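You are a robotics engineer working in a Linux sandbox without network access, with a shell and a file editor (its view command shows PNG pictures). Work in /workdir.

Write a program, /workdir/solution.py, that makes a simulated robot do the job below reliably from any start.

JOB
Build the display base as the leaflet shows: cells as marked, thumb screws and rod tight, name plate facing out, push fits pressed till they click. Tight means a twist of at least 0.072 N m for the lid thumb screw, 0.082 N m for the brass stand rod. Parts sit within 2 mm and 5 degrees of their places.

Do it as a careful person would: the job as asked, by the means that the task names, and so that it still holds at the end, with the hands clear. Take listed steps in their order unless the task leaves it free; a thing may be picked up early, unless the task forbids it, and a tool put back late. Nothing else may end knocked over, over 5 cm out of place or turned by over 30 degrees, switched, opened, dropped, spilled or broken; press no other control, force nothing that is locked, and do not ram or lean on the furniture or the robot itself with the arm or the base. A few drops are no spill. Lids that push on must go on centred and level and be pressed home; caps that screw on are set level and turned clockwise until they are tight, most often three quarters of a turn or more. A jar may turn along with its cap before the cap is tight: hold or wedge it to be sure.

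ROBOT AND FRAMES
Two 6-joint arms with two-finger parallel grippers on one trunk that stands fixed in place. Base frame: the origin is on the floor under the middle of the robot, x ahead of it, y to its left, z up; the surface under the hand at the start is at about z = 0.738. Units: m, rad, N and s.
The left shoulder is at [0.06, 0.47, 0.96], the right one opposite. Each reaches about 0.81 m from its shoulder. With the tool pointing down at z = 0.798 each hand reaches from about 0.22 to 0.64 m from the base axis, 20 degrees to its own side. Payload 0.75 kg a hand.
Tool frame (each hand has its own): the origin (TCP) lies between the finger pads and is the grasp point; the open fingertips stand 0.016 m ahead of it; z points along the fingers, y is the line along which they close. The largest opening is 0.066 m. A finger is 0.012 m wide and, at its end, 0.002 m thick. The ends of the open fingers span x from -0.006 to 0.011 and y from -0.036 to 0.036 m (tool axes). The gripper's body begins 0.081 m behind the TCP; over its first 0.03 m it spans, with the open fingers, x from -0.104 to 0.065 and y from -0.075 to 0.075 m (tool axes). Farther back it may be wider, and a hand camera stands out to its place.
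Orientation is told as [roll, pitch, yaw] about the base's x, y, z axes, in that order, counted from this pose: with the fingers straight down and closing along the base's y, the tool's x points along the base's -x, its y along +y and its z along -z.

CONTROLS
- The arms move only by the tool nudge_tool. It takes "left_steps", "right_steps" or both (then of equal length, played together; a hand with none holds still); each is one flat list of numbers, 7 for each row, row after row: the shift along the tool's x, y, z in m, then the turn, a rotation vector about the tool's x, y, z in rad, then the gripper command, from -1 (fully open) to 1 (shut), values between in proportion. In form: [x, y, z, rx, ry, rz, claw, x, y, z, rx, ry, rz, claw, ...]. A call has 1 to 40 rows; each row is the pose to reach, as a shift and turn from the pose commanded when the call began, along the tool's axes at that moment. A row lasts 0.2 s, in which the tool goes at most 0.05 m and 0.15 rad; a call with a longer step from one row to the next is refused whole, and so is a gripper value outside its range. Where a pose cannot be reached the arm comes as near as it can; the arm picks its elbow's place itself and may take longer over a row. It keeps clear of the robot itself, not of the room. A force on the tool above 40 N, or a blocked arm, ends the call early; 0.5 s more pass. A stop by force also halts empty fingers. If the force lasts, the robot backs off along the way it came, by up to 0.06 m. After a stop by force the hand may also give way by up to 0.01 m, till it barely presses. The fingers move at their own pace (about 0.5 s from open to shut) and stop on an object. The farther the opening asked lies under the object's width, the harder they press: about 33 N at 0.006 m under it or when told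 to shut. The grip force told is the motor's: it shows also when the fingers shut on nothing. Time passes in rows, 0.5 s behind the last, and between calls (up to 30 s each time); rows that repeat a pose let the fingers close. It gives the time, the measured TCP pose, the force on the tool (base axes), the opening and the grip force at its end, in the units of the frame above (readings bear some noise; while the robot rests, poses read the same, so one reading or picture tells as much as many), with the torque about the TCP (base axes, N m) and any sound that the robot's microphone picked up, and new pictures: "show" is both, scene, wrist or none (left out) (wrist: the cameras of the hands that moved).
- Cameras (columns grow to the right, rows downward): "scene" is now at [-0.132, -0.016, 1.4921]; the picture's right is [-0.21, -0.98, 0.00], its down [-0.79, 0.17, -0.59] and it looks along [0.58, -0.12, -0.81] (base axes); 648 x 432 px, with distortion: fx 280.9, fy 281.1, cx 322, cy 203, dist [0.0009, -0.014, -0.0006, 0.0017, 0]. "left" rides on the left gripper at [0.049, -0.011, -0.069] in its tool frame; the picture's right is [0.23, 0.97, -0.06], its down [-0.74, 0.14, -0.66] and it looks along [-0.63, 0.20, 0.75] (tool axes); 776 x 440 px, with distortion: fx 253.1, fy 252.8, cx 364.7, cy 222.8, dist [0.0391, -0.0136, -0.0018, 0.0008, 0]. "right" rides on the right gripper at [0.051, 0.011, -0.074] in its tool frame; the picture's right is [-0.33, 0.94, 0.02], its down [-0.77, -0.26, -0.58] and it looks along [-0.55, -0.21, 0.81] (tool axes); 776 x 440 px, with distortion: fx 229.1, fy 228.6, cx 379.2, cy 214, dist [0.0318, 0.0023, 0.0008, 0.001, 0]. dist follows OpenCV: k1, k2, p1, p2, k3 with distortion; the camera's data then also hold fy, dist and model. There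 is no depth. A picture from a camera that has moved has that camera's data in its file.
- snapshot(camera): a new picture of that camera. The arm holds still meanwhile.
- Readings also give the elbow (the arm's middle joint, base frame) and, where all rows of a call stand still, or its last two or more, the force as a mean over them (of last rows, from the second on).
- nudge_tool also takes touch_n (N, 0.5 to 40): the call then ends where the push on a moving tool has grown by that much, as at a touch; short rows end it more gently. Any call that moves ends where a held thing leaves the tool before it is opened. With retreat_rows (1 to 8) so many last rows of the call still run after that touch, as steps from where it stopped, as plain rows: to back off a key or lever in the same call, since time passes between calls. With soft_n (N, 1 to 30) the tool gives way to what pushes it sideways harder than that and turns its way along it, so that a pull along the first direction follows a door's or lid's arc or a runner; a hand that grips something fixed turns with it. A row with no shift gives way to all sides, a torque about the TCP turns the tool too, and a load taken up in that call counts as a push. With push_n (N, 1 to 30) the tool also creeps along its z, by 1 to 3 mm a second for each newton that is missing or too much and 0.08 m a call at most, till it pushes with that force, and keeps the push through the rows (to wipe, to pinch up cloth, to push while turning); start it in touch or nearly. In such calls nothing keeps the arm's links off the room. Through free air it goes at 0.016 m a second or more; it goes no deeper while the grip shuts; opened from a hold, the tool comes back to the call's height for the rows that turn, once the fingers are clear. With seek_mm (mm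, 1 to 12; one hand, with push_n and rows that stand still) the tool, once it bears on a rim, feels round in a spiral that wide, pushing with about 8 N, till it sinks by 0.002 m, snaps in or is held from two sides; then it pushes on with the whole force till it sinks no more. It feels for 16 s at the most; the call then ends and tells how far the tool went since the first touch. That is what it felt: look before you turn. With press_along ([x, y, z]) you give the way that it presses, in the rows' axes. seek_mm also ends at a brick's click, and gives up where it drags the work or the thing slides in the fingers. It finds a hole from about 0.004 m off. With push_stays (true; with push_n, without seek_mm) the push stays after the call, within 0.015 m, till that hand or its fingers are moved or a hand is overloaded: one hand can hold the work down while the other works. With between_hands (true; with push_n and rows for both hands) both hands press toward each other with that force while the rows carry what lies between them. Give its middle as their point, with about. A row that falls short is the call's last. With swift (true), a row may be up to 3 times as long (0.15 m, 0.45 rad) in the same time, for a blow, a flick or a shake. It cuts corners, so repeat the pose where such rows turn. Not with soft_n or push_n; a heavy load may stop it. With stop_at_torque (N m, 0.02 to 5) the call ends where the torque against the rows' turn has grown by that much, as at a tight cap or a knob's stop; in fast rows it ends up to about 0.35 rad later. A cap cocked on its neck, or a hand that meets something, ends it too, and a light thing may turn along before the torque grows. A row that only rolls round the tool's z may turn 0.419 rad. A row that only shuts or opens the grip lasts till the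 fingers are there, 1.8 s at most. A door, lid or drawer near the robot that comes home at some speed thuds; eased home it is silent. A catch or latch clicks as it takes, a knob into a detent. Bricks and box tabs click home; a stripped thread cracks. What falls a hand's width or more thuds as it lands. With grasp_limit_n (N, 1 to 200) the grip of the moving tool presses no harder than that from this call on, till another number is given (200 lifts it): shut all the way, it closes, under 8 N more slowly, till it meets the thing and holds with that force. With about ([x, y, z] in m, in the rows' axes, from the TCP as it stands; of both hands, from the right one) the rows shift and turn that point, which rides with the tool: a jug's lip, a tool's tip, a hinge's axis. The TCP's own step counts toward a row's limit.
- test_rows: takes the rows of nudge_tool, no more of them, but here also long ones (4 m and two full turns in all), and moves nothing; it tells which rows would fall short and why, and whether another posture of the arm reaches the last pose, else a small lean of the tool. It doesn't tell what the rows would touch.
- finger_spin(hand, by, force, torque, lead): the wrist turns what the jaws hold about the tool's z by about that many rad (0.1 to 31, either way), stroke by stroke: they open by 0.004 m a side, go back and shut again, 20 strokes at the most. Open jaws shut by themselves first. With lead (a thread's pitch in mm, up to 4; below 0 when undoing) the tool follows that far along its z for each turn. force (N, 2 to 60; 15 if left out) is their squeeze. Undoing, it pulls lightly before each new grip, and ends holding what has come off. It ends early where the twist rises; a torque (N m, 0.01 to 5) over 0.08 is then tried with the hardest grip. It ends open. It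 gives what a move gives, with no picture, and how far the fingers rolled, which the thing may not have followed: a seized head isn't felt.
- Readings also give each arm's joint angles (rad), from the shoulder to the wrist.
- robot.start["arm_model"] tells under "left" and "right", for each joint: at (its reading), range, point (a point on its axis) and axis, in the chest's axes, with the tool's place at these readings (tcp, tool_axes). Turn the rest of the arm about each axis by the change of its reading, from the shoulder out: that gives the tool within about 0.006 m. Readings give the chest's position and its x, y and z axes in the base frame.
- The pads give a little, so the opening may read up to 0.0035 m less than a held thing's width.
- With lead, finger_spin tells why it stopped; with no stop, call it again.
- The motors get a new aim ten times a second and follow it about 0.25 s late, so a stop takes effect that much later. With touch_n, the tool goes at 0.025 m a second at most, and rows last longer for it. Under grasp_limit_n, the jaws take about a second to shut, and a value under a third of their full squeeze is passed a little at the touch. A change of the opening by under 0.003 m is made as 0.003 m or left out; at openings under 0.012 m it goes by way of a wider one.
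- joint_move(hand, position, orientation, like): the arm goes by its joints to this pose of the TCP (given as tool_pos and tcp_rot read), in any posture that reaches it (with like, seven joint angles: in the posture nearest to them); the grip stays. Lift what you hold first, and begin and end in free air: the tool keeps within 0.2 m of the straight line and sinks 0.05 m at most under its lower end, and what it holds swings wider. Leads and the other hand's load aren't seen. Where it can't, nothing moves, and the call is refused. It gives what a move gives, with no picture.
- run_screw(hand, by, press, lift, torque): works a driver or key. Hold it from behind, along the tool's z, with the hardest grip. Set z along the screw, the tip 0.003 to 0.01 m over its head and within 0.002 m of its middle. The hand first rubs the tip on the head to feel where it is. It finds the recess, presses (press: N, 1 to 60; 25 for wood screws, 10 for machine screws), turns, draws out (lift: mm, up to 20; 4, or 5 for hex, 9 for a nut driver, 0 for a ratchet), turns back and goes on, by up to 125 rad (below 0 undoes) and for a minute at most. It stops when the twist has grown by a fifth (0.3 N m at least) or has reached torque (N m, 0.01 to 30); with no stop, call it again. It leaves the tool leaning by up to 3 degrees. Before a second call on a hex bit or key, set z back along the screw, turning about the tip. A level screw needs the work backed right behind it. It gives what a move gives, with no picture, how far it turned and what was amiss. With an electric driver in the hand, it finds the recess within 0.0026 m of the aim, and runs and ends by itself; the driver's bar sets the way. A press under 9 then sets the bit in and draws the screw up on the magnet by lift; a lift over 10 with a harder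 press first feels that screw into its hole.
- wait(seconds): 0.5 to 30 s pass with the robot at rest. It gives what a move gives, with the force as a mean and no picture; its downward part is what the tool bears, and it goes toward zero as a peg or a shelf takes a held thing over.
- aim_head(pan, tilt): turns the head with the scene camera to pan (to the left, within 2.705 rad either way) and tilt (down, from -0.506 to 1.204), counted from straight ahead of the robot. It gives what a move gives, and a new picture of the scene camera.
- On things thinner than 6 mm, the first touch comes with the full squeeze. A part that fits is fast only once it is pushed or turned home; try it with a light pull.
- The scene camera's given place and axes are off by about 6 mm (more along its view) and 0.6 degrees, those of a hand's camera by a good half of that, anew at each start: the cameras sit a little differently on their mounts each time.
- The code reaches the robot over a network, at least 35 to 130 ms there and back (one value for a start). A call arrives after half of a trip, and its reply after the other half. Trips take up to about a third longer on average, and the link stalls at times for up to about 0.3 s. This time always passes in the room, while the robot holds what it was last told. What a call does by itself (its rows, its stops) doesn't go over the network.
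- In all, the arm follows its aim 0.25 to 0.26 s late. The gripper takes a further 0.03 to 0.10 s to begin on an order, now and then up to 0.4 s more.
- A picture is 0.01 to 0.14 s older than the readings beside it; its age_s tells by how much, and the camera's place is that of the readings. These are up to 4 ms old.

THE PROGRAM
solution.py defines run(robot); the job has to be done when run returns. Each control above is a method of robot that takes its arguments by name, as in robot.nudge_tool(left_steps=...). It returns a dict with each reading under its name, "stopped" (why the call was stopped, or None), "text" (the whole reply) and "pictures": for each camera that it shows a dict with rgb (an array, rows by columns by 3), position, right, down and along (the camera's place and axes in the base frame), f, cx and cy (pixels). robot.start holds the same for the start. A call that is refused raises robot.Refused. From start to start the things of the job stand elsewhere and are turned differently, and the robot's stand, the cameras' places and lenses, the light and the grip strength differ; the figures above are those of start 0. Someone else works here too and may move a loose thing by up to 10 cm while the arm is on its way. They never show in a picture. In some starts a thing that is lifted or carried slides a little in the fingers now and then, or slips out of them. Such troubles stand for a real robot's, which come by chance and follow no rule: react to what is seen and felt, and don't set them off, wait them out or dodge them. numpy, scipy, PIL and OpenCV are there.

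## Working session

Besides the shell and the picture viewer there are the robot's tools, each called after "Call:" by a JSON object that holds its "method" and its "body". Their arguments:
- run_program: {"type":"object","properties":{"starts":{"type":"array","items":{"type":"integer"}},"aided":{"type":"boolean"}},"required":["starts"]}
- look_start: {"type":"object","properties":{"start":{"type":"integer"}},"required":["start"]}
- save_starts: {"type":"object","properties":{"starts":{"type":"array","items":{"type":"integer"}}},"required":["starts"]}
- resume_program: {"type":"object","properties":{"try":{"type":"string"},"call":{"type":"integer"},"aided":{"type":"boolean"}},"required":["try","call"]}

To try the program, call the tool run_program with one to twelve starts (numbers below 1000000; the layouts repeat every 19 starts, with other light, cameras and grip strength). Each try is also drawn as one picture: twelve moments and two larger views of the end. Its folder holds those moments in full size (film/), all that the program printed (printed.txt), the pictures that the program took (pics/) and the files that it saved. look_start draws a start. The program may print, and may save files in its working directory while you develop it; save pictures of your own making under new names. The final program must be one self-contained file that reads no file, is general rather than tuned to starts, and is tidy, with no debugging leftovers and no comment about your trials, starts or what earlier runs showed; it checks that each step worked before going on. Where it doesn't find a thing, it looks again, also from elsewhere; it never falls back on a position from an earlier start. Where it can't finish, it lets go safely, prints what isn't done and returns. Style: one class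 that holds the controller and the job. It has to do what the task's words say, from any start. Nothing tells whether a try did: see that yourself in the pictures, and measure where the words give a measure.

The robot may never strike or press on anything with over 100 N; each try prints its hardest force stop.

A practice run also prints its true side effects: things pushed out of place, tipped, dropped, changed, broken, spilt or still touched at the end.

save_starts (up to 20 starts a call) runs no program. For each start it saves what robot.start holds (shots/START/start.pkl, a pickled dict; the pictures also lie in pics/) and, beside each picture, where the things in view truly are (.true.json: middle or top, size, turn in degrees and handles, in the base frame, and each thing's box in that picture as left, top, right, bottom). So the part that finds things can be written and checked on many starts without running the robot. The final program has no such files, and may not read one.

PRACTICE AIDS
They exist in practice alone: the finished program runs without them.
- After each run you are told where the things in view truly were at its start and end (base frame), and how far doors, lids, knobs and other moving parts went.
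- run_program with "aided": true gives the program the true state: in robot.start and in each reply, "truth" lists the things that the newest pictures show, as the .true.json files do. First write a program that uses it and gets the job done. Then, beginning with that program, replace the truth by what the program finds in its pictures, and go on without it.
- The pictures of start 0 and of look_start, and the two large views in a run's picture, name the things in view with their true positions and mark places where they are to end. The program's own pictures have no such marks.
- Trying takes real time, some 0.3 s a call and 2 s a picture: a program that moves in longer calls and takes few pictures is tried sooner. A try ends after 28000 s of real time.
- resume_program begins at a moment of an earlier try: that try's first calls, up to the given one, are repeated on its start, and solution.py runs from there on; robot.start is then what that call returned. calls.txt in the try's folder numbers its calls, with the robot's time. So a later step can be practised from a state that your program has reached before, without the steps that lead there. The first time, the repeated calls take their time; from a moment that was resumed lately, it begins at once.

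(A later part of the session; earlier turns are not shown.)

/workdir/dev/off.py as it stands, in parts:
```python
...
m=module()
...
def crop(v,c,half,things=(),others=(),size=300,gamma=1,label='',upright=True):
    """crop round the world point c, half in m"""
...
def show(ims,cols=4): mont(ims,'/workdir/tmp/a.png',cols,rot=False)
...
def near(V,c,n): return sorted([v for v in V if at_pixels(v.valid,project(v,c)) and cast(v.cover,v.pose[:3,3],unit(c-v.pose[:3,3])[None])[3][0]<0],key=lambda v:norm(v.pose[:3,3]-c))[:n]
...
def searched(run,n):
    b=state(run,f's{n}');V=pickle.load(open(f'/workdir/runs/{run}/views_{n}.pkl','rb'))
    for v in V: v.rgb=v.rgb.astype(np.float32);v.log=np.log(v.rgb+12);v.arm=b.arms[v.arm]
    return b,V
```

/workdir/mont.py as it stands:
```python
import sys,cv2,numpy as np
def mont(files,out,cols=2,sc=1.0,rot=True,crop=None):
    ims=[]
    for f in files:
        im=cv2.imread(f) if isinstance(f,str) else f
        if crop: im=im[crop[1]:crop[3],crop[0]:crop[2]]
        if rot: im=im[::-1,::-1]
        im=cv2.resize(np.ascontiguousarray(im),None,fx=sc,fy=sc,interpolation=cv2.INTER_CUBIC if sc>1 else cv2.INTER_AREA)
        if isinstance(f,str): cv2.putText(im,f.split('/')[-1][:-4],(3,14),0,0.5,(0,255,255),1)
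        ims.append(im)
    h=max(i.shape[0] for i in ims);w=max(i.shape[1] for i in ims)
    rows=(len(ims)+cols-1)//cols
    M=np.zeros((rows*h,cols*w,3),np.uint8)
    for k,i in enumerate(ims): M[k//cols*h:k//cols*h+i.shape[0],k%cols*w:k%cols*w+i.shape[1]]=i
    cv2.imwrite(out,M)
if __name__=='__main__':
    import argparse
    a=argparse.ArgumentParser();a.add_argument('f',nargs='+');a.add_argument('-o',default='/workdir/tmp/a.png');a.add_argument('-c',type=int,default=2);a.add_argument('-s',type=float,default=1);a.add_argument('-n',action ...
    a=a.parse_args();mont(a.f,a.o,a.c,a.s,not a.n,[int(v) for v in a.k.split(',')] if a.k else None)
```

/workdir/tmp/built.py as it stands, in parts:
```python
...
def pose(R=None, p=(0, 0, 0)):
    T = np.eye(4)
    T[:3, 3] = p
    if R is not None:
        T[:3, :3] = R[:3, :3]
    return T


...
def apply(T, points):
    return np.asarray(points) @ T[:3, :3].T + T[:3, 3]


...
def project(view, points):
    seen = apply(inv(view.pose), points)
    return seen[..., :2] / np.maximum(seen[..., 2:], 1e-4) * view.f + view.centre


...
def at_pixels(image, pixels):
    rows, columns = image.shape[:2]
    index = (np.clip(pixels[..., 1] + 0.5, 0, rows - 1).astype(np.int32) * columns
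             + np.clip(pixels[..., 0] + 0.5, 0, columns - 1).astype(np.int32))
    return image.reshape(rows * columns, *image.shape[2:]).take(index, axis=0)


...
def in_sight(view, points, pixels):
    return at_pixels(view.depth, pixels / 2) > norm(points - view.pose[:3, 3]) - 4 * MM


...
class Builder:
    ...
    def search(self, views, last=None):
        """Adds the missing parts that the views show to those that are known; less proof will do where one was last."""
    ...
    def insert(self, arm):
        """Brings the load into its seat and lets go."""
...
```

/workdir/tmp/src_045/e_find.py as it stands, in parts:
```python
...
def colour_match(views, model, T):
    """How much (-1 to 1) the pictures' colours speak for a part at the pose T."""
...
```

```bash
cd /workdir && cat src/e_find.py | sed -n 60,212p; cat dev/off.py; grep SEARCH runs/047_start117/log.txt | head -1; ls runs/047_start117/views_*
```

```text
def expect(view, things):
    """Notes in a view which stuff each pixel would show with only these things there, and how it would look."""
    rows, columns = view.valid.shape
    view.grid = np.stack(np.meshgrid(np.arange(0.0, columns, 2), np.arange(0.0, rows, 2)), -1)
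    hits = cast([*things, *view.cover], view.pose[:3, 3], rays_through(view, view.grid.reshape(-1, 2)))
    view.depth, view.stuff = (a.reshape(view.grid.shape[:2]) for a in hits[:2])
    view.depth[ndimage.binary_dilation(view.stuff == STUFF["finger"], iterations=5) | ~view.valid[::2, ::2]] = 0
    view.tints = TINTS.astype(np.float32)
    for name, affected in (("mat", slice(None)), ("table", STUFF["table"])):
        sample = view.log[::2, ::2][(view.stuff == STUFF[name]) & (view.depth > 0) & (view.depth < 0.45)]
        if len(sample) > 200:
            view.tints[affected] += np.median(sample, 0) - view.tints[STUFF[name]]


def expect_too(view, model, T):
    """Adds one more thing to what a view is expected to show."""
    frame = project(view, apply(T, model.frame))
    near = ((view.grid >= frame.min(0)) & (view.grid <= frame.max(0))).all(-1)
    depth, stuff = cast([(model, T)], view.pose[:3, 3], rays_through(view, view.grid[near]))[:2]
    view.stuff[near] = np.where(depth < view.depth[near], stuff, view.stuff[near])
    view.depth[near] = np.minimum(depth, view.depth[near])


def likeness(view, colours, stuff):
    """The log likelihood that log colours belong to a stuff."""
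    red, green, blue = np.moveaxis(np.maximum(colours, colours[..., 1:2] - 1.1) - view.tints[stuff], -1, 0)
    odd = (np.stack([green, red - green, blue - green], -1) / VARIETY[stuff]) ** 2
    return -4 * np.log1p(odd.sum(-1) / 5) - np.log(VARIETY[stuff]).sum(-1)


def evidence(view, pixels, stuffs):
    """How much (-1 to 1) pixels speak for the likeliest of some stuffs rather than for what is expected there."""
    colours = at_pixels(view.log, pixels)
    best = np.max([likeness(view, colours, stuff) for stuff in stuffs], 0)
    rival = np.maximum(likeness(view, colours, at_pixels(view.stuff, pixels / 2)), 0)
    return np.tanh((best - rival) / 3)


def in_sight(view, points, pixels):
    return at_pixels(view.depth, pixels / 2) > norm(points - view.pose[:3, 3]) - 4 * MM


def colour_match(views, model, T):
    """How much (-1 to 1) the pictures' colours speak for a part at the pose T."""
    marks = [np.zeros(3)]
    for view in views:
        frame = project(view, apply(T, model.frame))
        pixels = np.stack(np.meshgrid(*np.linspace(frame.min(0), frame.max(0), 26).T), -1).reshape(-1, 2)
        depth, stuff = cast([(model, T)], view.pose[:3, 3], rays_through(view, pixels))[:2]
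        shown = (depth < at_pixels(view.depth, pixels / 2) + 2 * MM) & (stuff != STUFF["unknown"])
        marks.append(evidence(view, pixels[shown], [stuff[shown]]))
    return np.concatenate(marks).mean()


def coloured_spots(views, kind, model, things):
    """The places just above the known things at which all pictures show a part's main colour."""
    pitch, size = 3 * MM, np.sort(model.high - model.low)
    x, y = np.meshgrid(np.arange(-0.53, 0.53, pitch), np.arange(-0.23, 0.26, pitch))
    floor = np.stack([x, y, np.minimum(ground(things, np.stack([x, y, 0 * x], -1)), 0.04)], -1)
    floor[..., 2] = ndimage.grey_opening(floor[..., 2], 13)
    points = floor + np.array(MAIN_COLOURS[kind][1])[:, None, None, None] * MM * UP
    total, count = np.zeros((2, *points.shape[:-1]), np.float32)
    for view in views:
        close = norm(floor[..., :2] - view.pose[:2, 3]) < 1.3 * view.pose[2, 3]
        pixels = project(view, points[:, close])
        seen = in_sight(view, points[:, close], pixels)
        total[:, close] += seen * at_pixels(view.marks, pixels / 2)
        count[:, close] += seen
    sure = np.maximum(total / (count + 0.4), 0).max(0)
    too_wide = ndimage.uniform_filter(sure, int((2 * size[1] + 0.02) / pitch)) > 0.45
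    sure *= ~ndimage.maximum_filter(too_wide, int((2 * size[1] + 0.05) / pitch))
    blobs = ndimage.gaussian_filter(sure, 0.22 * size[1] / pitch) - ndimage.gaussian_filter(sure, size[1] / pitch)
    peaks = (blobs == ndimage.maximum_filter(blobs, 9)) & (blobs > 0.02)
    return floor[peaks][np.argsort(-blobs[peaks])[:10]]


def rough_pose(views, poses, model, body, spot, slack):
    """The pose near a spot in which points of a part cover the most pixels of their colour; slack lets it rise and lean."""
    random = np.random.default_rng(int(10 * slack))
    extent = norm(np.ptp(apply(poses[0], model.frame), axis=0)[:2])
    sizes = np.array([0.17 * extent, 0.17 * extent, 5 * MM * slack, 5 * DEG * slack, 5 * DEG * slack, 15 * DEG])
    poses = np.array(poses) @ pose(p=model.middle)
    guesses = np.c_[random.normal(size=(1200, 6)), random.integers(len(poses), size=1200)]
    for jitter, keep in ((0.6, 25), (0.35, 12), (0.2, 8), (0.1, 5), (0, 1)):
        T = poses[guesses[:, 6].astype(int)]
        T[:, :3, :3] = Rotation.from_rotvec(guesses[:, 3:6] * sizes[3:]).as_matrix() @ T[:, :3, :3]
        T[:, :3, 3] += spot + guesses[:, :3] * sizes[:3]
        points = (body - model.middle) @ T[:, :3, :3].transpose(0, 2, 1) + T[:, None, :3, 3]
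        score = sum(at_pixels(view.marks, project(view, points) / 2).mean(1) for view in views) / len(views)
        best = np.argsort(0.004 * (guesses[:, 2:5] ** 2).sum(1) - score)[:keep]
        guesses = np.r_[guesses[best], guesses[random.choice(best, 300)] + random.normal(size=(300, 7)) * np.r_[[jitter] * 6, 0]]
    return T[best[0]] @ pose(p=-model.middle), score[best[0]]


def merit(views, kind, model, things, T, share):
    """Scores a pose of a loose part by its edges, its colours and whether it rests on something; about 1 is sure."""
    gap = 0 if kind == "rod" else gap_between([(model, T)], things, 0.01)
    return share + 0.5 * min(colour_match(views, model, T), 0.55) - 0.06 * max(abs(gap) / MM - 1.2, 0)


def part_at(views, kind, model, things, spot):
    """The best pose for a part near a spot, with its score."""
    body = np.concatenate([wire_frame(shape) for shape in PART_SHAPES[kind] if shape.stuff in MAIN_COLOURS[kind][0]])
    body = (body.mean(0) + (body - body.mean(0)) * np.random.default_rng(0).uniform(0.7, 1, (len(body), 1))) * model.unit
    body = np.random.default_rng(0).permutation(body)[:70]
    best = Record(score=0.0, pose=None)
    for slack, (number, face) in itertools.product((0.2, 1.0, 0.7), enumerate(FACES[kind])):
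        guess, hint = rough_pose(views, rest_poses(kind, model, face, 24), model, body, spot, slack)
        middle = apply(guess, model.middle)
        doubt = spread((2.5, 2.5, 3.5 * slack), (6 * slack, 6 * slack, 5))
        turns = 1 if SYMMETRY[kind] > 1 and abs(face[2, 2]) > 0.99 else 8 if kind in STUBBY and hint > 0 else 2
        for yaw in np.arange(turns * (hint > -0.2)) * 2 * math.pi / turns:
            T = pose(turn(yaw * guess[:3, :3] @ face[2]), middle) @ pose(p=-middle) @ guess
            for rough in (1, 0.4):
                result = fit(views, [(model, T)], things, middle, rough * doubt, 2.5, swell=swell_of(model))
                T = result.move @ T
                if result.share < 0.35:
                    break
            else:
                score = merit(views, kind, model, things, T, result.share) - 0.1 * bool(number)
                if score > best.score + 0.02:
                    best = Record(score=score, pose=T)
        if best.score > 1.08 or (slack == 1 and number == len(FACES[kind]) - 1 and best.score < 0.3):
            break
    return best


def find_parts(views, kind, model, things, wanted):
    """Up to so many loose parts of one kind among the things that the views expect, the surest first."""
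    for view in views:
        view.marks = evidence(view, view.grid, [STUFF[name] for name in MAIN_COLOURS[kind][0]]) * (view.depth > 0)
        if kind == "plate":
            view.marks = (view.marks + 2 * ndimage.maximum_filter(view.marks, 3)) / 3
    chosen = []
    for spot in coloured_spots(views, kind, model, things):
        above = spot + MAIN_COLOURS[kind][1][-1] * MM * UP
        near = sorted((view for view in views if in_sight(view, above, project(view, above))),
                      key=lambda view: norm(view.pose[:3, 3] - spot))[:7]
        find = near and part_at(near, kind, model, things, spot)
        if find and find.score:
            rivals = [other for other in chosen if gap_between([(model, find.pose)], [(model, other.pose)], MM) < -1.2 * MM
                      or norm(apply(find.pose, model.middle) - apply(other.pose, model.middle)) < 0.01]
            if all(find.score > other.score for other in rivals):
                chosen = [other for other in chosen if not any(other is rival for rival in rivals)] + [find]
        if sum(find.score > 1 for find in chosen) >= wanted:
            break
    return sorted(chosen, key=lambda find: -find.score)


SURVEY_SPOTS = ((60, -20), (20, 100), (30, -120), (190, -110), (330, -110), (420, -20), (320, 80), (170, 90), (80, 0))


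"""offline helpers"""
import sys;sys.path.insert(0,'/workdir/dev');sys.path.insert(0,'/workdir')
from mock import *
from mont import mont
m=module()
globals().update({k:v for k,v in vars(m).items() if k[0]!='_'})
U=np.array([1e3,1e3,1e3,57.3,57.3,57.3])
def crop(v,c,half,things=(),others=(),size=300,gamma=1,label='',upright=True):
    """crop round the world point c, half in m"""
    u=project(v,c);h=half*v.f[0]/apply(inv(v.pose),c)[2];k=size/(2*h)
    d=unit(project(v,c+1e-3*UP)-u) if upright else np.array([0,1.])
    R=np.array([[-d[1],d[0]],[-d[0],-d[1]]])
    A=np.c_[k*R,size/2-k*R@u]
    im=cv2.warpAffine(v.rgb[...,::-1].astype(np.float32),A,(size,size),flags=cv2.INTER_CUBIC)
    im=(255*(im.clip(0,255)/255)**gamma).astype(np.uint8)
    if things:
        for p in visible_edges(v,things,others,max(1.2,6/k)).pixel@A[:,:2].T+A[:,2]: cv2.circle(im,tuple(int(round(x*8)) for x in p),5,(0,255,0),-1,cv2.LINE_AA,3)
    cv2.putText(im,label,(3,13),0,.45,(0,255,255),1)
    return im
def show(ims,cols=4): mont(ims,'/workdir/tmp/a.png',cols,rot=False)
def centre(p): return apply(p.pose,(p.model.low+p.model.high)/2)
def near(V,c,n): return sorted([v for v in V if at_pixels(v.valid,project(v,c)) and cast(v.cover,v.pose[:3,3],unit(c-v.pose[:3,3])[None])[3][0]<0],key=lambda v:norm(v.pose[:3,3]-c))[:n]
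def gt(st):
    b,V,P,s=layout(m,st)
    for p,(k,T) in zip(P,pickle.load(open('/workdir/tmp/gt.pkl','rb'))[0][st]): p.pose=T;p.relays=0
    return b,V,P
def state(run,n):
    b=Builder.__new__(Builder);d=pickle.load(open(f'/workdir/runs/{run}/state_{n}.pkl','rb'));d.pop('_truth');vars(b).update(d)
    b.squeeze=getattr(b,"squeeze",0.)
    bp,mp=b.box.pose,b.mat.pose;b.set_scale(b.scale);b.box.pose,b.mat.pose=bp,mp
    for p in b.parts: p.model=solid(PART_SHAPES[p.kind],b.scale);p.relays=getattr(p,"relays",0);p.twists=getattr(p,"twists",[])
    return b
def seen(run,n):
    """a saved picture with the things as they were believed"""
    d=pickle.load(open(f'/workdir/runs/{run}/v/{n:04d}.pkl','rb'));v=Record(**d['view']);v.rgb=cv2.imread(f'/workdir/runs/{run}/v/{n:04d}.jpg')[...,::-1].astype(np.float32);v.log=np.log(v.rgb+12)
    v.valid=np.unpackbits(v.valid)[:v.rgb[...,0].size].reshape(v.rgb.shape[:2]).astype(bool);v.cover=fingers_at(v.tool,v.width);v.n=n
    v.things=[Record(kind=k,pose=T,held=h,placed=pl,model=solid({'mat':mat_shapes,'box':box_shapes}.get(k,lambda:PART_SHAPES[k])(),d['scale'])) for k,T,h,pl in d['things']];return v
def searched(run,n):
    b=state(run,f's{n}');V=pickle.load(open(f'/workdir/runs/{run}/views_{n}.pkl','rb'))
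    for v in V: v.rgb=v.rgb.astype(np.float32);v.log=np.log(v.rgb+12);v.arm=b.arms[v.arm]
    return b,V
[35] SEARCH 15 [('lid', 221, 25, 9), ('board', -411, -20, 12), ('mount', -321, 151, 4), ('rod', -329, 47, 65), ('cell', -182, 52, 7), ('cell', -189, -25, 10), ('cell', -372, 98, 6), ('flasher', -305, -124, 6), ('cap', 213, -64, 8), ('lamp', 341, -102, 10), ('lamp', -232, -98, 10), ('screw', 123, -116, 8), ('screw', 202, -148, 7), ('plate', -340, 53, -2)]
runs/047_start117/views_35.pkl
runs/047_start117/views_541.pkl
runs/047_start117/views_560.pkl
runs/047_start117/views_572.pkl
runs/047_start117/views_583.pkl
```

```bash
cd /workdir && export OMP_NUM_THREADS=1 OPENBLAS_NUM_THREADS=1 && sed -n 1,59p src/e_find.py; cat > tmp/p1.py <<'E'
import sys;sys.path.insert(0,'/workdir/dev')
from off import *
run=sys.argv[1];n=int(sys.argv[2]);c=np.array(eval(sys.argv[3]))*MM
b,V=searched(run,n)
orig=m.part_at
def pa(views,kind,model,things,spot):
    r=orig(views,kind,model,things,spot)
    if kind=='plate': print((spot*1e3).round(),len(views),'%.2f'%r.score,None if r.pose is None else ((apply(r.pose,model.middle)*1e3).round(),r.pose[2,2].round(2),'col %.2f'%colour_match(views,model,r.pose)))
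    return r
m.part_at=pa
b.search(V)
show([crop(v,c,.07,size=330,label=str(i)) for i,v in enumerate(near(V,c,8))],4)
E
python tmp/p1.py 047_start117 35 "(236,-124,11)"
```

```text
# ---------------------------------------------------------------- finding things

def plan_view(view, xs, ys, z, pitch):
    """The picture as a map of the level z: the places of its cells, their pixels and their colours."""
    x, y = np.meshgrid(np.arange(*xs, pitch), np.arange(*ys, pitch))
    places = np.stack([x, y, np.full_like(x, z)], -1)
    pixels = project(view, places)
    return places, pixels, between_pixels(view.rgb, pixels)


def moved_view(view, T):
    return Record(**{**vars(view), "pose": T @ view.pose})


def find_kit(view):
    """Finds the bright oblong mat with the box from the head: the kit's pose, its scale and the share of edges met."""
    level, scale, pitch = 0.747, 0.96, 4 * MM
    size = np.array([800, 300]) * scale * MM / pitch
    guesses = []
    for yaw in np.arange(-130, -49, 2) * DEG:
        places, _, rgb = plan_view(moved_view(view, pose(rz(-yaw))), (-0.9, 0.9), (0, 0.9), level, pitch)
        red = rgb[..., 0]
        inner, edge, outer = (cv2.boxFilter(red, -1, tuple((size + ring).astype(int) | 1), normalize=False)
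                              for ring in (-14, 0, 14))
        score = (edge - inner) / (size.prod() - (size - 14).prod()) - (outer - edge) / ((size + 14).prod() - size.prod())
        score *= (abs(places[..., 0]) < 0.45) & (abs(places[..., 1] - 0.5) < 0.22)
        guesses.append((score.max(), yaw, places.reshape(-1, 3)[score.argmax()]))
    _, yaw, middle = max(guesses, key=lambda guess: guess[0])
    kit = pose(rz(yaw)) @ pose(p=middle + (0, 20 * MM, 0))
    models = solid(box_shapes(), scale), solid(mat_shapes(), scale)
    eye = view.pose[:3, 3]
    for rough in (1, 0.4):
        doubt = np.c_[spread((10, 6, 0), (0.4, 0.4, 1.5), kit), np.r_[0.025 * (kit[:3, 3] - eye), 0, 0, 0]]
        result = fit([view], [(model, kit) for model in models], [], kit[:3, 3], rough * doubt, 3)
        kit = result.move @ kit
    stretch = (eye[2] - level) / (eye[2] - kit[2, 3])
    return pose(rz(math.atan2(kit[1, 0], kit[0, 0])), eye + stretch * (kit[:3, 3] - eye)), scale * stretch, result.share


def find_leaflet(view):
    """The leaflet that leans back behind the mat, as a list of obstacles."""
    places, _, rgb = plan_view(view, (-0.4, 0.36), (-0.1, 0.42), TABLE_LEVEL * MM, 4 * MM)
    red = rgb[..., 0]
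    bright = (red > 0.7 * np.median(red[places[..., 1] < 0.1])) & (places[..., 1] > 0.145)
    bright = ndimage.binary_opening(ndimage.binary_closing(bright, np.ones((1, 25))), np.ones((2, 15)))
    if not bright.any():
        return []
    low, high = places[bright].min(0), places[bright].max(0)
    board = solid([block("white", (low[0] / MM - 20, high[0] / MM + 20), (0, 60), (0, 330))], 1)
    return [(board, pose(rx(-33 * DEG), (0, low[1], low[2])))]


def ground(things, places):
    """The height of the things' top under each place."""
    sky = np.array([0, 0, 8.0])
    rays = unit(places.reshape(-1, 3) - sky)
    depth = cast(things, sky, rays)[0]
    return np.maximum(sky[2] + depth * rays[:, 2], TABLE_LEVEL * MM).reshape(places.shape[:-1])

[523.  10.  -9.] 6 0.00 None
[ 229. -122.   -0.] 6 0.92 (array([ 232., -125.,   10.]), np.float64(1.0), 'col 0.48')
[-5.  1.  8.] 7 0.39 (array([-24.,  -5.,   9.]), np.float64(0.0), 'col -0.72')
[-296.  -56.   -0.] 7 0.15 (array([-276.,  -56.,   11.]), np.float64(1.0), 'col -0.46')
[-14.  28.  11.] 7 0.46 (array([-23.,   0.,  13.]), np.float64(0.02), 'col -0.65')
[220.  25.   5.] 7 0.00 None
[-317.   49.   -0.] 3 0.89 (array([-342.,   51.,    0.]), np.float64(-0.01), 'col 0.22')
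[ 49. 226.  40.] 6 0.00 None
[-17. -26.  11.] 7 0.44 (array([-24.,  -0.,  11.]), np.float64(0.05), 'col -0.68')
[-341.   37.   -0.] 1 0.51 (array([-326.,   52.,   25.]), np.float64(0.99), 'col -0.31')
```

View /workdir/tmp/a.png

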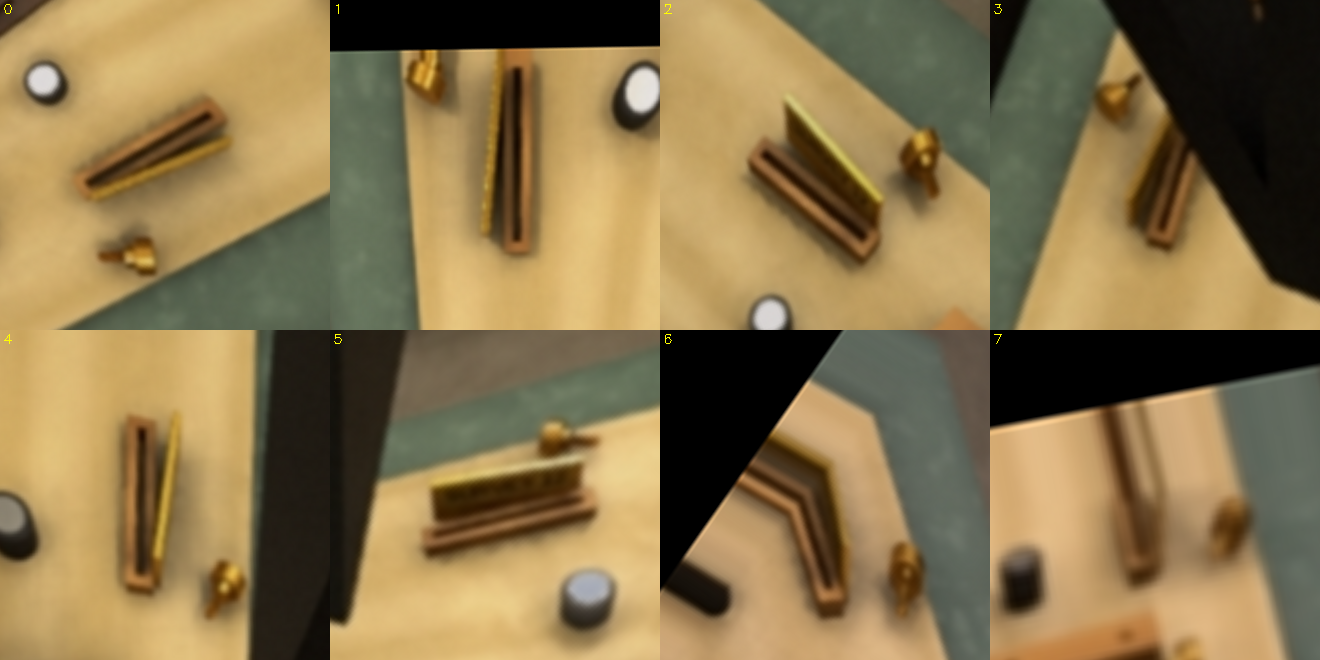

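```bash
cd /workdir && export OMP_NUM_THREADS=1 OPENBLAS_NUM_THREADS=1 && sed -n 95,188p src/d_vision.py; for n in 541 560 572 583; do echo == $n; python tmp/p1.py 047_start117 $n "(236,-124,11)" | awk '{ if ($0 !~ /None/) print}' ; done; python dev/fv.py 047_start117:528 047_start117:530 047_start117:532 047_start117:563 047_start117:574 047_start117:572
```

```text
    """Searches the whole range of doubt for the best overlay; the flows are pixels for each standard deviation."""
    random = np.random.default_rng(0)
    chosen = [random.permutation(len(flow))[:200 // len(seen)] for _, _, flow in seen]
    seen = [(view, subset(edges, some), flow[some]) for (view, edges, flow), some in zip(seen, chosen)]
    across = np.concatenate([np.einsum("nk,nkp->np", e.normal, flow) for _, e, flow in seen])
    power, axes = np.linalg.eigh(across.T @ across / len(across))
    pixels = np.sqrt(np.maximum(power, 1e-9))
    guesses = random.normal(size=(1200, len(power))) * 1.2
    guesses[0] = 0
    for width, keep in ((max(3.0, pixels.max() / 2.5), 40), (max(2.5, pixels.max() / 4), 25), (2.0, 12), (1.5, 1)):
        score = -0.003 * (guesses ** 2).sum(1)
        for view, e, flow in seen:
            spots = (e.pixel + (guesses @ flow.reshape(-1, len(power)).T).reshape(len(guesses), -1, 2)).astype(np.float32)
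            arm = (width * e.normal).astype(np.float32)
            steps = (at_pixels(view.log, spots + arm) - at_pixels(view.log, spots - arm)) * np.float32(width ** -0.7)
            score += edge_strength(steps, e.change.astype(np.float32)).sum(1) / len(across)
        best = guesses[np.argsort(-score)[:keep]]
        jitter = (random.normal(size=(500, len(power))) * np.minimum(0.5 * width / pixels, 0.7)) @ axes.T
        guesses = np.r_[best, best[random.integers(keep, size=500)] + jitter * random.uniform(0.2, 1, (500, 1))]
    return best[0]


def edge_candidates(view, edges, reach):
    """The three best edges within reach (pixels) across each edge point: their offsets and strengths."""
    ticks = np.arange(-reach - 2, reach + 3)
    line = edges.pixel[:, None] + ticks[:, None] * edges.normal[:, None]
    along = (edges.normal[:, ::-1] * (1, -1))[:, None]
    profile = sum(between_pixels(view.rgb, line + k * along) for k in (-1.3, 0, 1.3)) / 3 + 12
    slope = norm(profile[:, 2:] - profile[:, :-2])
    strength = edge_strength(np.log(profile[:, 3:-1] / profile[:, 1:-3]), edges.change[:, None])
    before, here, after = slope[:, :-2], slope[:, 1:-1], slope[:, 2:]
    strength *= (here >= before) & (here > after) & (here > 4)
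    offset = ticks[2:-2] + np.clip(0.5 * (after - before) / np.maximum(2 * here - before - after, 1e-6), -0.5, 0.5)
    best = np.argsort(-strength, axis=1)[:, :3]
    return np.take_along_axis(offset, best, 1), np.take_along_axis(strength, best, 1)


def fit(views, things, others, pivot, doubt, spacing=4.0, search=True, swell=0.0):
    """Finds the common move of the things that lays their edges on those of the pictures.

    The columns of doubt are the moves (shift, turn about pivot) of one standard deviation each; the search
    over their whole range uses the first five views. Things may look larger or smaller by the share swell
    without being taken for nearer or farther. Gives the move as a pose, the share of edges met, how closely
    they are met (0 to 1), their number and the covariance left.
    """
    size = doubt.shape[1] + 1
    state, weight = np.zeros(size), np.eye(size)
    result = Record(move=np.eye(4), share=0.0, closeness=0.0, count=0, covariance=doubt @ doubt.T)
    for reach, blurs in ((0, ()), (6, (3.0, 2.2, 1.6, 1.2)), (3, (1.2, 0.9, 0.7, 0.7)))[0 if search else 1:]:
        placed = [(model, result.move @ T) for model, T in things]
        seen = [(view, visible_edges(view, placed, others, spacing)) for view in (views if reach else views[:5])]
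        seen = [(view, edges, pixel_flow(view, edges.point, apply(result.move, pivot)) @ block_diag(doubt, swell))
                for view, edges in seen if len(edges.pixel) >= 6]
        if not seen:
            result.share = result.closeness = 0.0
            return result
        if not reach:
            state = rough_step(seen)
        else:
            rows = [(np.einsum("nk,nkp->np", edges.normal, flow), edges.alone, *edge_candidates(view, edges, reach))
                    for view, edges, flow in seen]
            across, alone, offsets, strengths = map(np.concatenate, zip(*rows))
            offsets += (across[:, :-1] @ state[:-1])[:, None]
            for blur in blurs:
                misses = offsets - (across @ state)[:, None]
                belief = strengths * np.exp(-0.5 * (misses / blur) ** 2)
                belief *= (np.where(alone, 1, 0.3) / (belief.sum(1) + 0.25) / (1.5 * blur) ** 2)[:, None]
                weight = (across.T * belief.sum(1)) @ across + np.eye(size)
                state = state + np.linalg.solve(weight, across.T @ (belief * misses).sum(1) - state)
            misses, clear = offsets - (across @ state)[:, None], np.minimum(2.5 * strengths, 1)
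            result.share, result.count = (clear * (abs(misses) < 1.2)).max(1).mean(), len(misses)
            result.closeness = (clear * np.exp(-misses ** 2)).max(1).mean()
        result.move = stepped(pose(p=pivot), doubt @ state[:-1]) @ pose(p=-pivot)
    result.covariance = doubt @ np.linalg.inv(weight)[:-1, :-1] @ doubt.T
    return result


def swell_of(model):
    """By what share blur and light may change a thing's apparent size."""
    return MM / norm(model.high - model.low)


def turns_about(axis, *angles):
    """Steps that turn about an axis by so many degrees each."""
    return [np.r_[0, 0, 0, angle * DEG * axis] for angle in angles]


def spread(shift, angle, axes=np.eye(3)):
    """Doubt of so many mm along and degrees about the given axes."""
    doubt = np.zeros((6, 6))
    doubt[:3, :3], doubt[3:, 3:] = axes[:3, :3] * np.multiply(shift, MM), axes[:3, :3] * np.multiply(angle, DEG)
    return doubt


== 541
[-329.   31.   -0.] 3 0.43 (array([-342.,   62.,   13.]), np.float64(1.0), 'col -0.50')
== 560
[124. -98.  -0.] 4 1.01 (array([142., -83.,   2.]), np.float64(-0.01), 'col 0.22')
== 572
[ 478. -119.   -9.] 2 0.68 (array([ 512., -127.,   -4.]), np.float64(0.05), 'col 0.72')
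[478. -89.  -9.] 1 0.54 (array([ 510., -110.,   -7.]), np.float64(0.02), 'col 0.85')
[ 229. -122.   -0.] 3 0.71 (array([ 231., -120.,   10.]), np.float64(1.0), 'col -0.09')
[154. -98.  -0.] 3 0.70 (array([157., -83.,  19.]), np.float64(0.95), 'col -0.19')
[154. -59.  -0.] 3 0.65 (array([152., -74.,   5.]), np.float64(0.97), 'col -0.04')
== 583
[529.   4.  -9.] 3 0.66 (array([552., -13.,  -7.]), np.float64(0.0), 'col 0.87')
[ 265. -125.   -0.] 2 0.87 (array([ 231., -124.,   11.]), np.float64(1.0), 'col 0.60')Traceback (most recent call last):
  File "/workdir/tmp/p1.py", line 12, in <module>
    show([crop(v,c,.07,size=330,label=str(i)) for i,v in enumerate(near(V,c,8))],4)
    ~~~~^^^^^^^^^^^^^^^^^^^^^^^^^^^^^^^^^^^^^^^^^^^^^^^^^^^^^^^^^^^^^^^^^^^^^^^^^^^
  File "/workdir/dev/off.py", line 20, in show
    def show(ims,cols=4): mont(ims,'/workdir/tmp/a.png',cols,rot=False)
                          ~~~~^^^^^^^^^^^^^^^^^^^^^^^^^^^^^^^^^^^^^^^^^
  File "/workdir/mont.py", line 11, in mont
    h=max(i.shape[0] for i in ims);w=max(i.shape[1] for i in ims)
ValueError: max() iterable argument is empty
```

View /workdir/tmp/a.png

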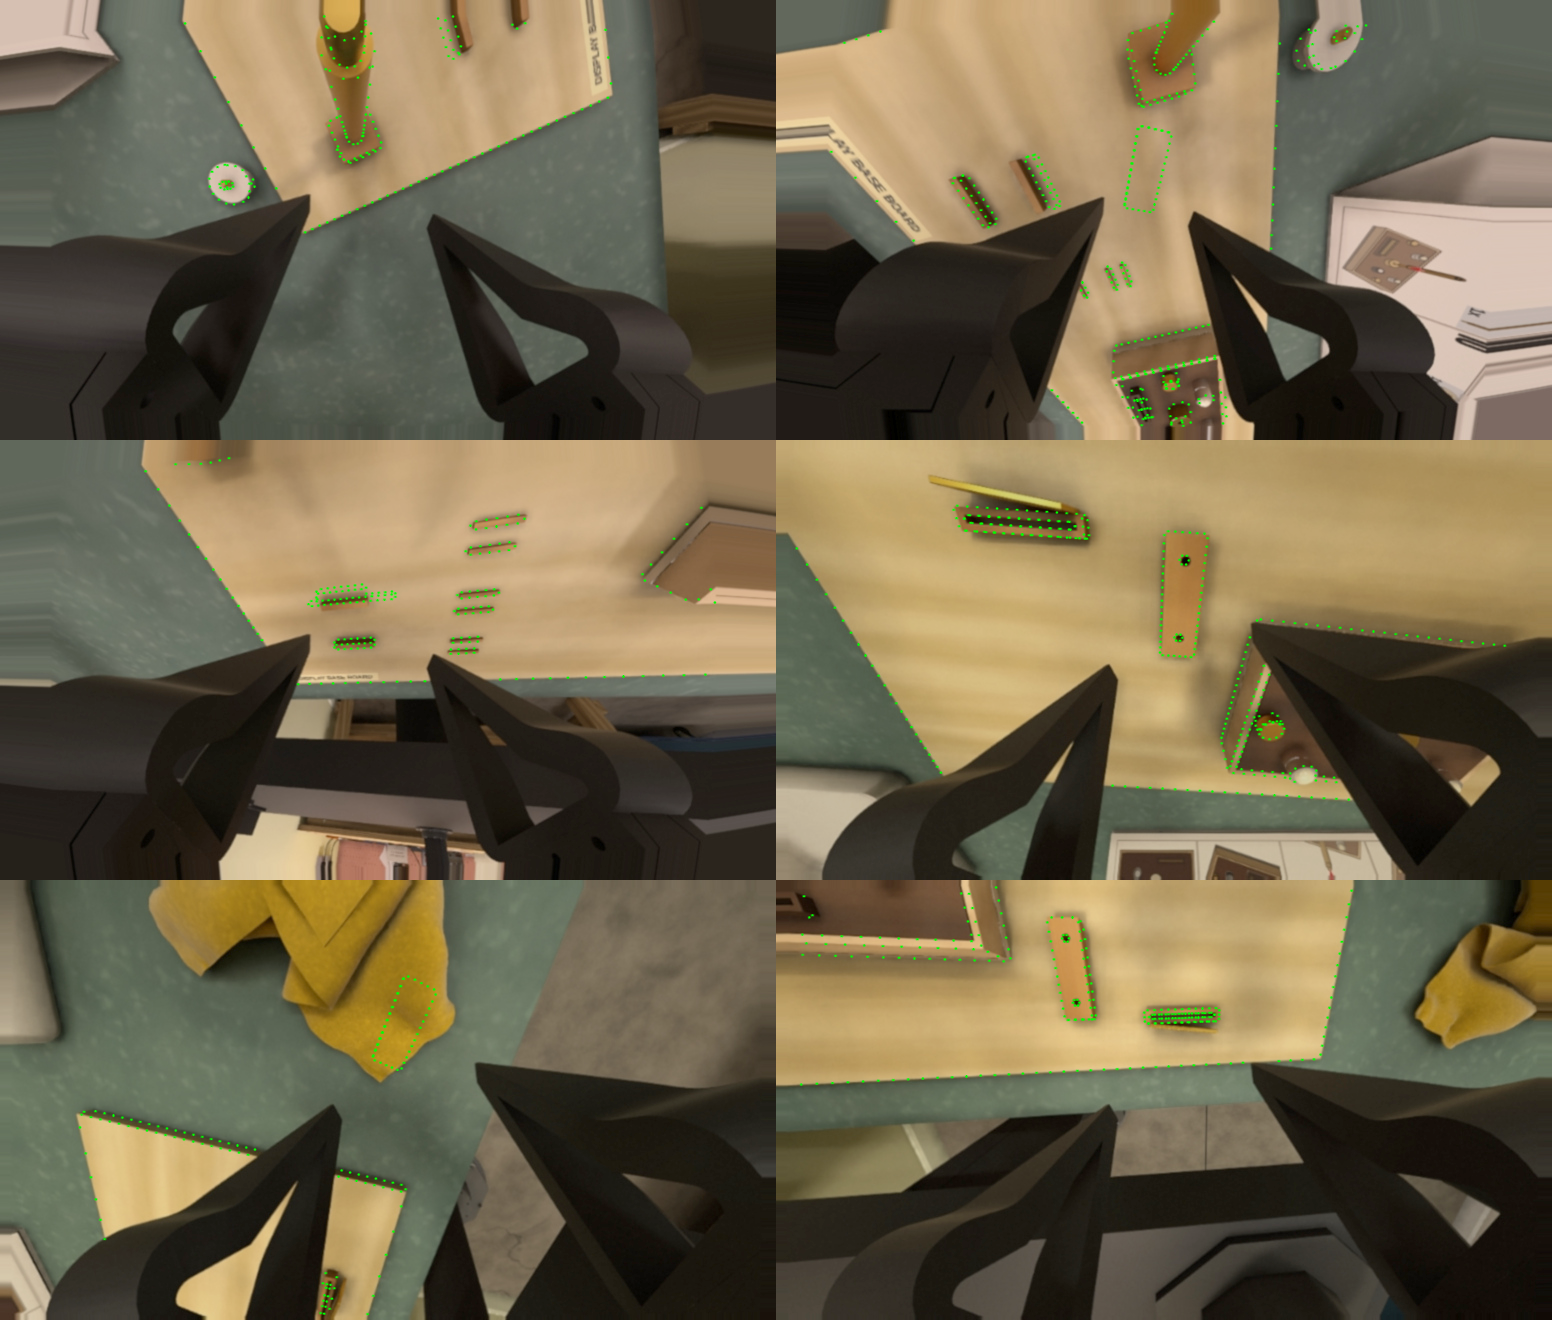

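```bash
cd /workdir && export OMP_NUM_THREADS=1 OPENBLAS_NUM_THREADS=1 && cp -r src tmp/src_047 && cat dev/ed.py && cat tmp/y5.py && ls runs/04[0-7]_*/views_*.pkl | wc -l && cat > tmp/p2.py <<'E'
"""all plate candidates of saved searches, with measures"""
import sys;sys.path.insert(0,'/workdir/dev')
from off import *
import glob
def bare(views,model,T):
    P=apply(T,(model.frame[::3]+model.middle)/2);a=b=0
    for v in views:
        px=project(v,P);a+=in_sight(v,P,px).sum();b+=(at_pixels(v.depth,px/2)>0).sum()
    return a/max(b,1)
orig=m.part_at;om=m.merit;SH={}
def mer(views,kind,model,things,T,share): SH[T.tobytes()]=share;return om(views,kind,model,things,T,share)
m.merit=mer
def pa(views,kind,model,things,spot):
    r=orig(views,kind,model,things,spot)
    if r.score>.55: print('  ',kind,len(views),'score %.2f'%r.score,(apply(r.pose,model.middle)*1e3).round(),'up %.1f'%r.pose[2,2],'share %.2f col %.2f bare %.2f'%(SH[r.pose.tobytes()],colour_match(views,model,r.pose),bare(views,model,r.pose)),flush=True)
    return r
m.part_at=pa
for f in sorted(sum((glob.glob(f'/workdir/runs/{a}*/views_*.pkl') for a in sys.argv[1:]),[])):
    run=f.split('/')[3];n=int(f.split('_')[-1][:-4]);b,V=searched(run,n);print(run,n);b.search(V)
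E
(timeout 570 python tmp/p2.py 047 > tmp/p2_047.txt 2>&1 &) ; timeout 570 python tmp/p2.py 046 > tmp/p2_046.txt 2>&1; wc -l tmp/p2_04*.txt
```

```text
def sub(f,a,b):
    import glob;f,=glob.glob('/workdir/src/'+f+'*.py') if len(f)<3 else [f]
    t=open(f).read();assert t.count(a)==1,(f,a,t.count(a));open(f,'w').write(t.replace(a,b))
def between(f,a,b,new):
    """replaces from the start of a up to the start of b"""
    import glob;f,=glob.glob('/workdir/src/'+f+'*.py') if len(f)<3 else [f]
    t=open(f).read();assert t.count(a)==1,(f,a,t.count(a));i=t.index(a);j=t.index(b,i+1) if b else len(t);open(f,'w').write(t[:i]+new+t[j:])
import sys;sys.path.insert(0,'/workdir/dev')
from off import *
for st in map(int,sys.argv[1:]):
    b,V,P=gt(st);P=list(P);b.parts=[];t=time.time();b.search(V);out=[]
    for p in P:
        c=[q for q in b.parts if q.kind==p.kind]
        if not c: out.append('MISSING '+p.kind);continue
        q=min(c,key=lambda q:norm(centre(q)-centre(p)));d=norm(centre(q)-centre(p))*1e3;a=math.acos(np.clip(q.pose[:3,2]@p.pose[:3,2],-1,1))/DEG
        if d>2 or a>10: out.append('%s %.1f %.0f'%(p.kind,d,a))
    print(st,out,'%.0fs'%(time.time()-t),flush=True)
155
  167 tmp/p2_046.txt
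  113 tmp/p2_047.txt
  280 total
```

```bash
cd /workdir && sleep 5; cat tmp/p2_046.txt tmp/p2_047.txt | awk '/^0/{r=$0} /^ /{ if ($1=="plate" || $NF<0.8 || $4<0.95) print r, $0}' | cut -c1-150
```

```text
046_start109 40    plate 6 score 0.90 [223. -87.  12.] up 1.0 share 0.85 col 0.11 bare 1.00
046_start109 40    plate 7 score 0.91 [222. -87.  12.] up 1.0 share 0.86 col 0.11 bare 1.00
046_start110 42    screw 7 score 0.56 [ 217. -119.   15.] up -0.0 share 0.42 col 0.27 bare 1.00
046_start110 42    screw 3 score 0.60 [532.  18.  -2.] up 0.3 share 0.43 col 0.84 bare 1.00
046_start110 42    screw 7 score 0.85 [112.  25.   7.] up 0.0 share 0.77 col 0.16 bare 1.00
046_start110 42    screw 7 score 0.75 [294.  67.   8.] up -1.0 share 0.87 col 0.42 bare 0.04
046_start110 42    screw 7 score 0.70 [-22.  -0.   1.] up 1.0 share 1.00 col -0.10 bare 0.00
046_start110 42    plate 7 score 0.87 [ 227. -119.   12.] up 1.0 share 0.72 col 0.31 bare 1.00
046_start110 42    plate 3 score 0.64 [547.  16.   3.] up 1.0 share 0.37 col 0.84 bare 1.00
046_start111 42    plate 7 score 0.98 [ 240. -130.   12.] up 1.0 share 0.74 col 0.48 bare 1.00
046_start112 35    screw 5 score 0.58 [522.  17.  -2.] up -0.1 share 0.37 col 0.46 bare 1.00
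046_start112 35    plate 4 score 0.61 [541.  21.  -2.] up 0.2 share 0.50 col 0.72 bare 1.00
046_start112 35    plate 6 score 1.08 [ 239. -117.   11.] up 1.0 share 0.86 col 0.44 bare 0.96
046_start113 41    plate 6 score 0.67 [557.  -2.  -8.] up -0.0 share 0.51 col 0.72 bare 1.00
046_start113 41    plate 7 score 0.98 [ 255. -126.   10.] up 1.0 share 0.84 col 0.39 bare 1.00
046_start113 41    plate 7 score 1.00 [ 255. -127.   11.] up 1.0 share 0.82 col 0.35 bare 1.00
046_start113 607    plate 3 score 1.15 [ 257. -136.    0.] up 0.0 share 0.99 col 0.56 bare 1.00
046_start113 627    plate 3 score 1.17 [ 256. -136.    1.] up 0.0 share 0.99 col 0.61 bare 1.00
046_start114 41    plate 4 score 0.61 [555.   2.  -6.] up -0.0 share 0.44 col 0.73 bare 1.00
046_start114 41    plate 7 score 1.10 [ 231. -136.   12.] up 1.0 share 0.83 col 0.54 bare 1.00
046_start115 41    plate 7 score 1.07 [ 223. -107.   11.] up 1.0 share 0.80 col 0.70 bare 1.00
046_start116 41    plate 7 score 1.10 [ 237. -140.   12.] up 1.0 share 0.82 col 0.58 bare 1.00
046_start116 609    plate 3 score 1.07 [  69. -120.   -1.] up -0.0 share 0.99 col 0.86 bare 1.00
047_start117 35    flasher 5 score 0.93 [-305. -124.    6.] up 1.0 share 0.90 col 0.05 bare 1.00
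047_start117 35    plate 6 score 0.92 [ 232. -125.   10.] up 1.0 share 0.74 col 0.48 bare 0.99
047_start117 35    plate 3 score 0.89 [-342.   51.    0.] up -0.0 share 1.00 col 0.22 bare 0.00
047_start117 560    plate 4 score 1.01 [142. -83.   2.] up -0.0 share 1.00 col 0.22 bare 0.00
047_start117 572    plate 2 score 0.68 [ 512. -127.   -4.] up 0.0 share 0.50 col 0.72 bare 1.00
047_start117 572    plate 3 score 0.71 [ 231. -120.   10.] up 1.0 share 0.77 col -0.09 bare 1.00
047_start117 572    plate 3 score 0.70 [157. -83.  19.] up 1.0 share 0.80 col -0.19 bare 1.00
047_start117 572    plate 3 score 0.65 [152. -74.   5.] up 1.0 share 0.79 col -0.04 bare 0.69
047_start117 583    plate 3 score 0.66 [552. -13.  -7.] up 0.0 share 0.49 col 0.87 bare 1.00
047_start117 583    plate 2 score 0.87 [ 231. -124.   11.] up 1.0 share 0.59 col 0.60 bare 1.00
047_start118 38    screw 5 score 0.93 [ 297. -152.    7.] up 0.0 share 0.75 col 0.36 bare 1.00
047_start118 38    plate 4 score 0.63 [561.  20.  -6.] up -0.0 share 0.46 col 0.64 bare 1.00
047_start118 38    plate 5 score 1.01 [ 246. -134.   11.] up 1.0 share 0.76 col 0.49 bare 1.00
047_start118 536    plate 3 score 0.73 [142. -73.   4.] up -0.2 share 0.86 col 0.02 bare 0.00
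047_start118 536    plate 3 score 1.24 [-34. -41.  43.] up 1.0 share 0.97 col 0.80 bare 1.00
047_start119 41    mount 5 score 0.94 [-353.  101.   14.] up 1.0 share 0.77 col 0.33 bare 1.00
047_start119 41    plate 6 score 1.01 [ 254. -132.   12.] up 1.0 share 0.83 col 0.36 bare 1.00
047_start120 37    plate 4 score 0.61 [564.  23.  -6.] up -0.0 share 0.45 col 0.52 bare 1.00
047_start120 37    plate 7 score 0.83 [ 227. -121.   10.] up 1.0 share 0.71 col 0.33 bare 0.98
047_start121 42    flasher 7 score 0.90 [-155.  -68.    5.] up 1.0 share 0.93 col -0.06 bare 1.00
047_start121 42    plate 5 score 0.66 [558.   1.  -8.] up -0.0 share 0.48 col 0.77 bare 1.00
047_start121 42    plate 7 score 1.05 [ 255. -140.   12.] up 1.0 share 0.83 col 0.44 bare 1.00
047_start122 34    rod 2 score 0.58 [-277.   44.   46.] up 1.0 share 0.48 col 0.21 bare 1.00
047_start122 34    cap 7 score 0.88 [-385.   44.    1.] up 0.0 share 0.71 col 0.62 bare 0.92
047_start122 34    cap 2 score 0.58 [-264.  238.   52.] up 0.1 share 0.69 col 0.69 bare 1.00
047_start122 34    cap 5 score 0.58 [-182.  216.   30.] up 1.0 share 0.41 col 0.34 bare 1.00
047_start122 34    plate 6 score 0.61 [565.  -1.  -5.] up 0.0 share 0.49 col 0.79 bare 1.00
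047_start122 34    plate 6 score 0.92 [ 218. -124.   12.] up 1.0 share 0.78 col 0.27 bare 1.00
047_start122 34    plate 7 score 0.81 [ 218. -123.   12.] up 1.0 share 0.69 col 0.23 bare 1.00
047_start125 41    plate 7 score 0.68 [557.  23.   3.] up 1.0 share 0.40 col 0.71 bare 1.00
047_start125 41    plate 7 score 1.11 [ 228. -112.   12.] up 1.0 share 0.84 col 0.53 bare 1.00
047_start129 43    plate 7 score 0.76 [ 227. -119.   12.] up 1.0 share 0.71 col 0.11 bare 1.00
```

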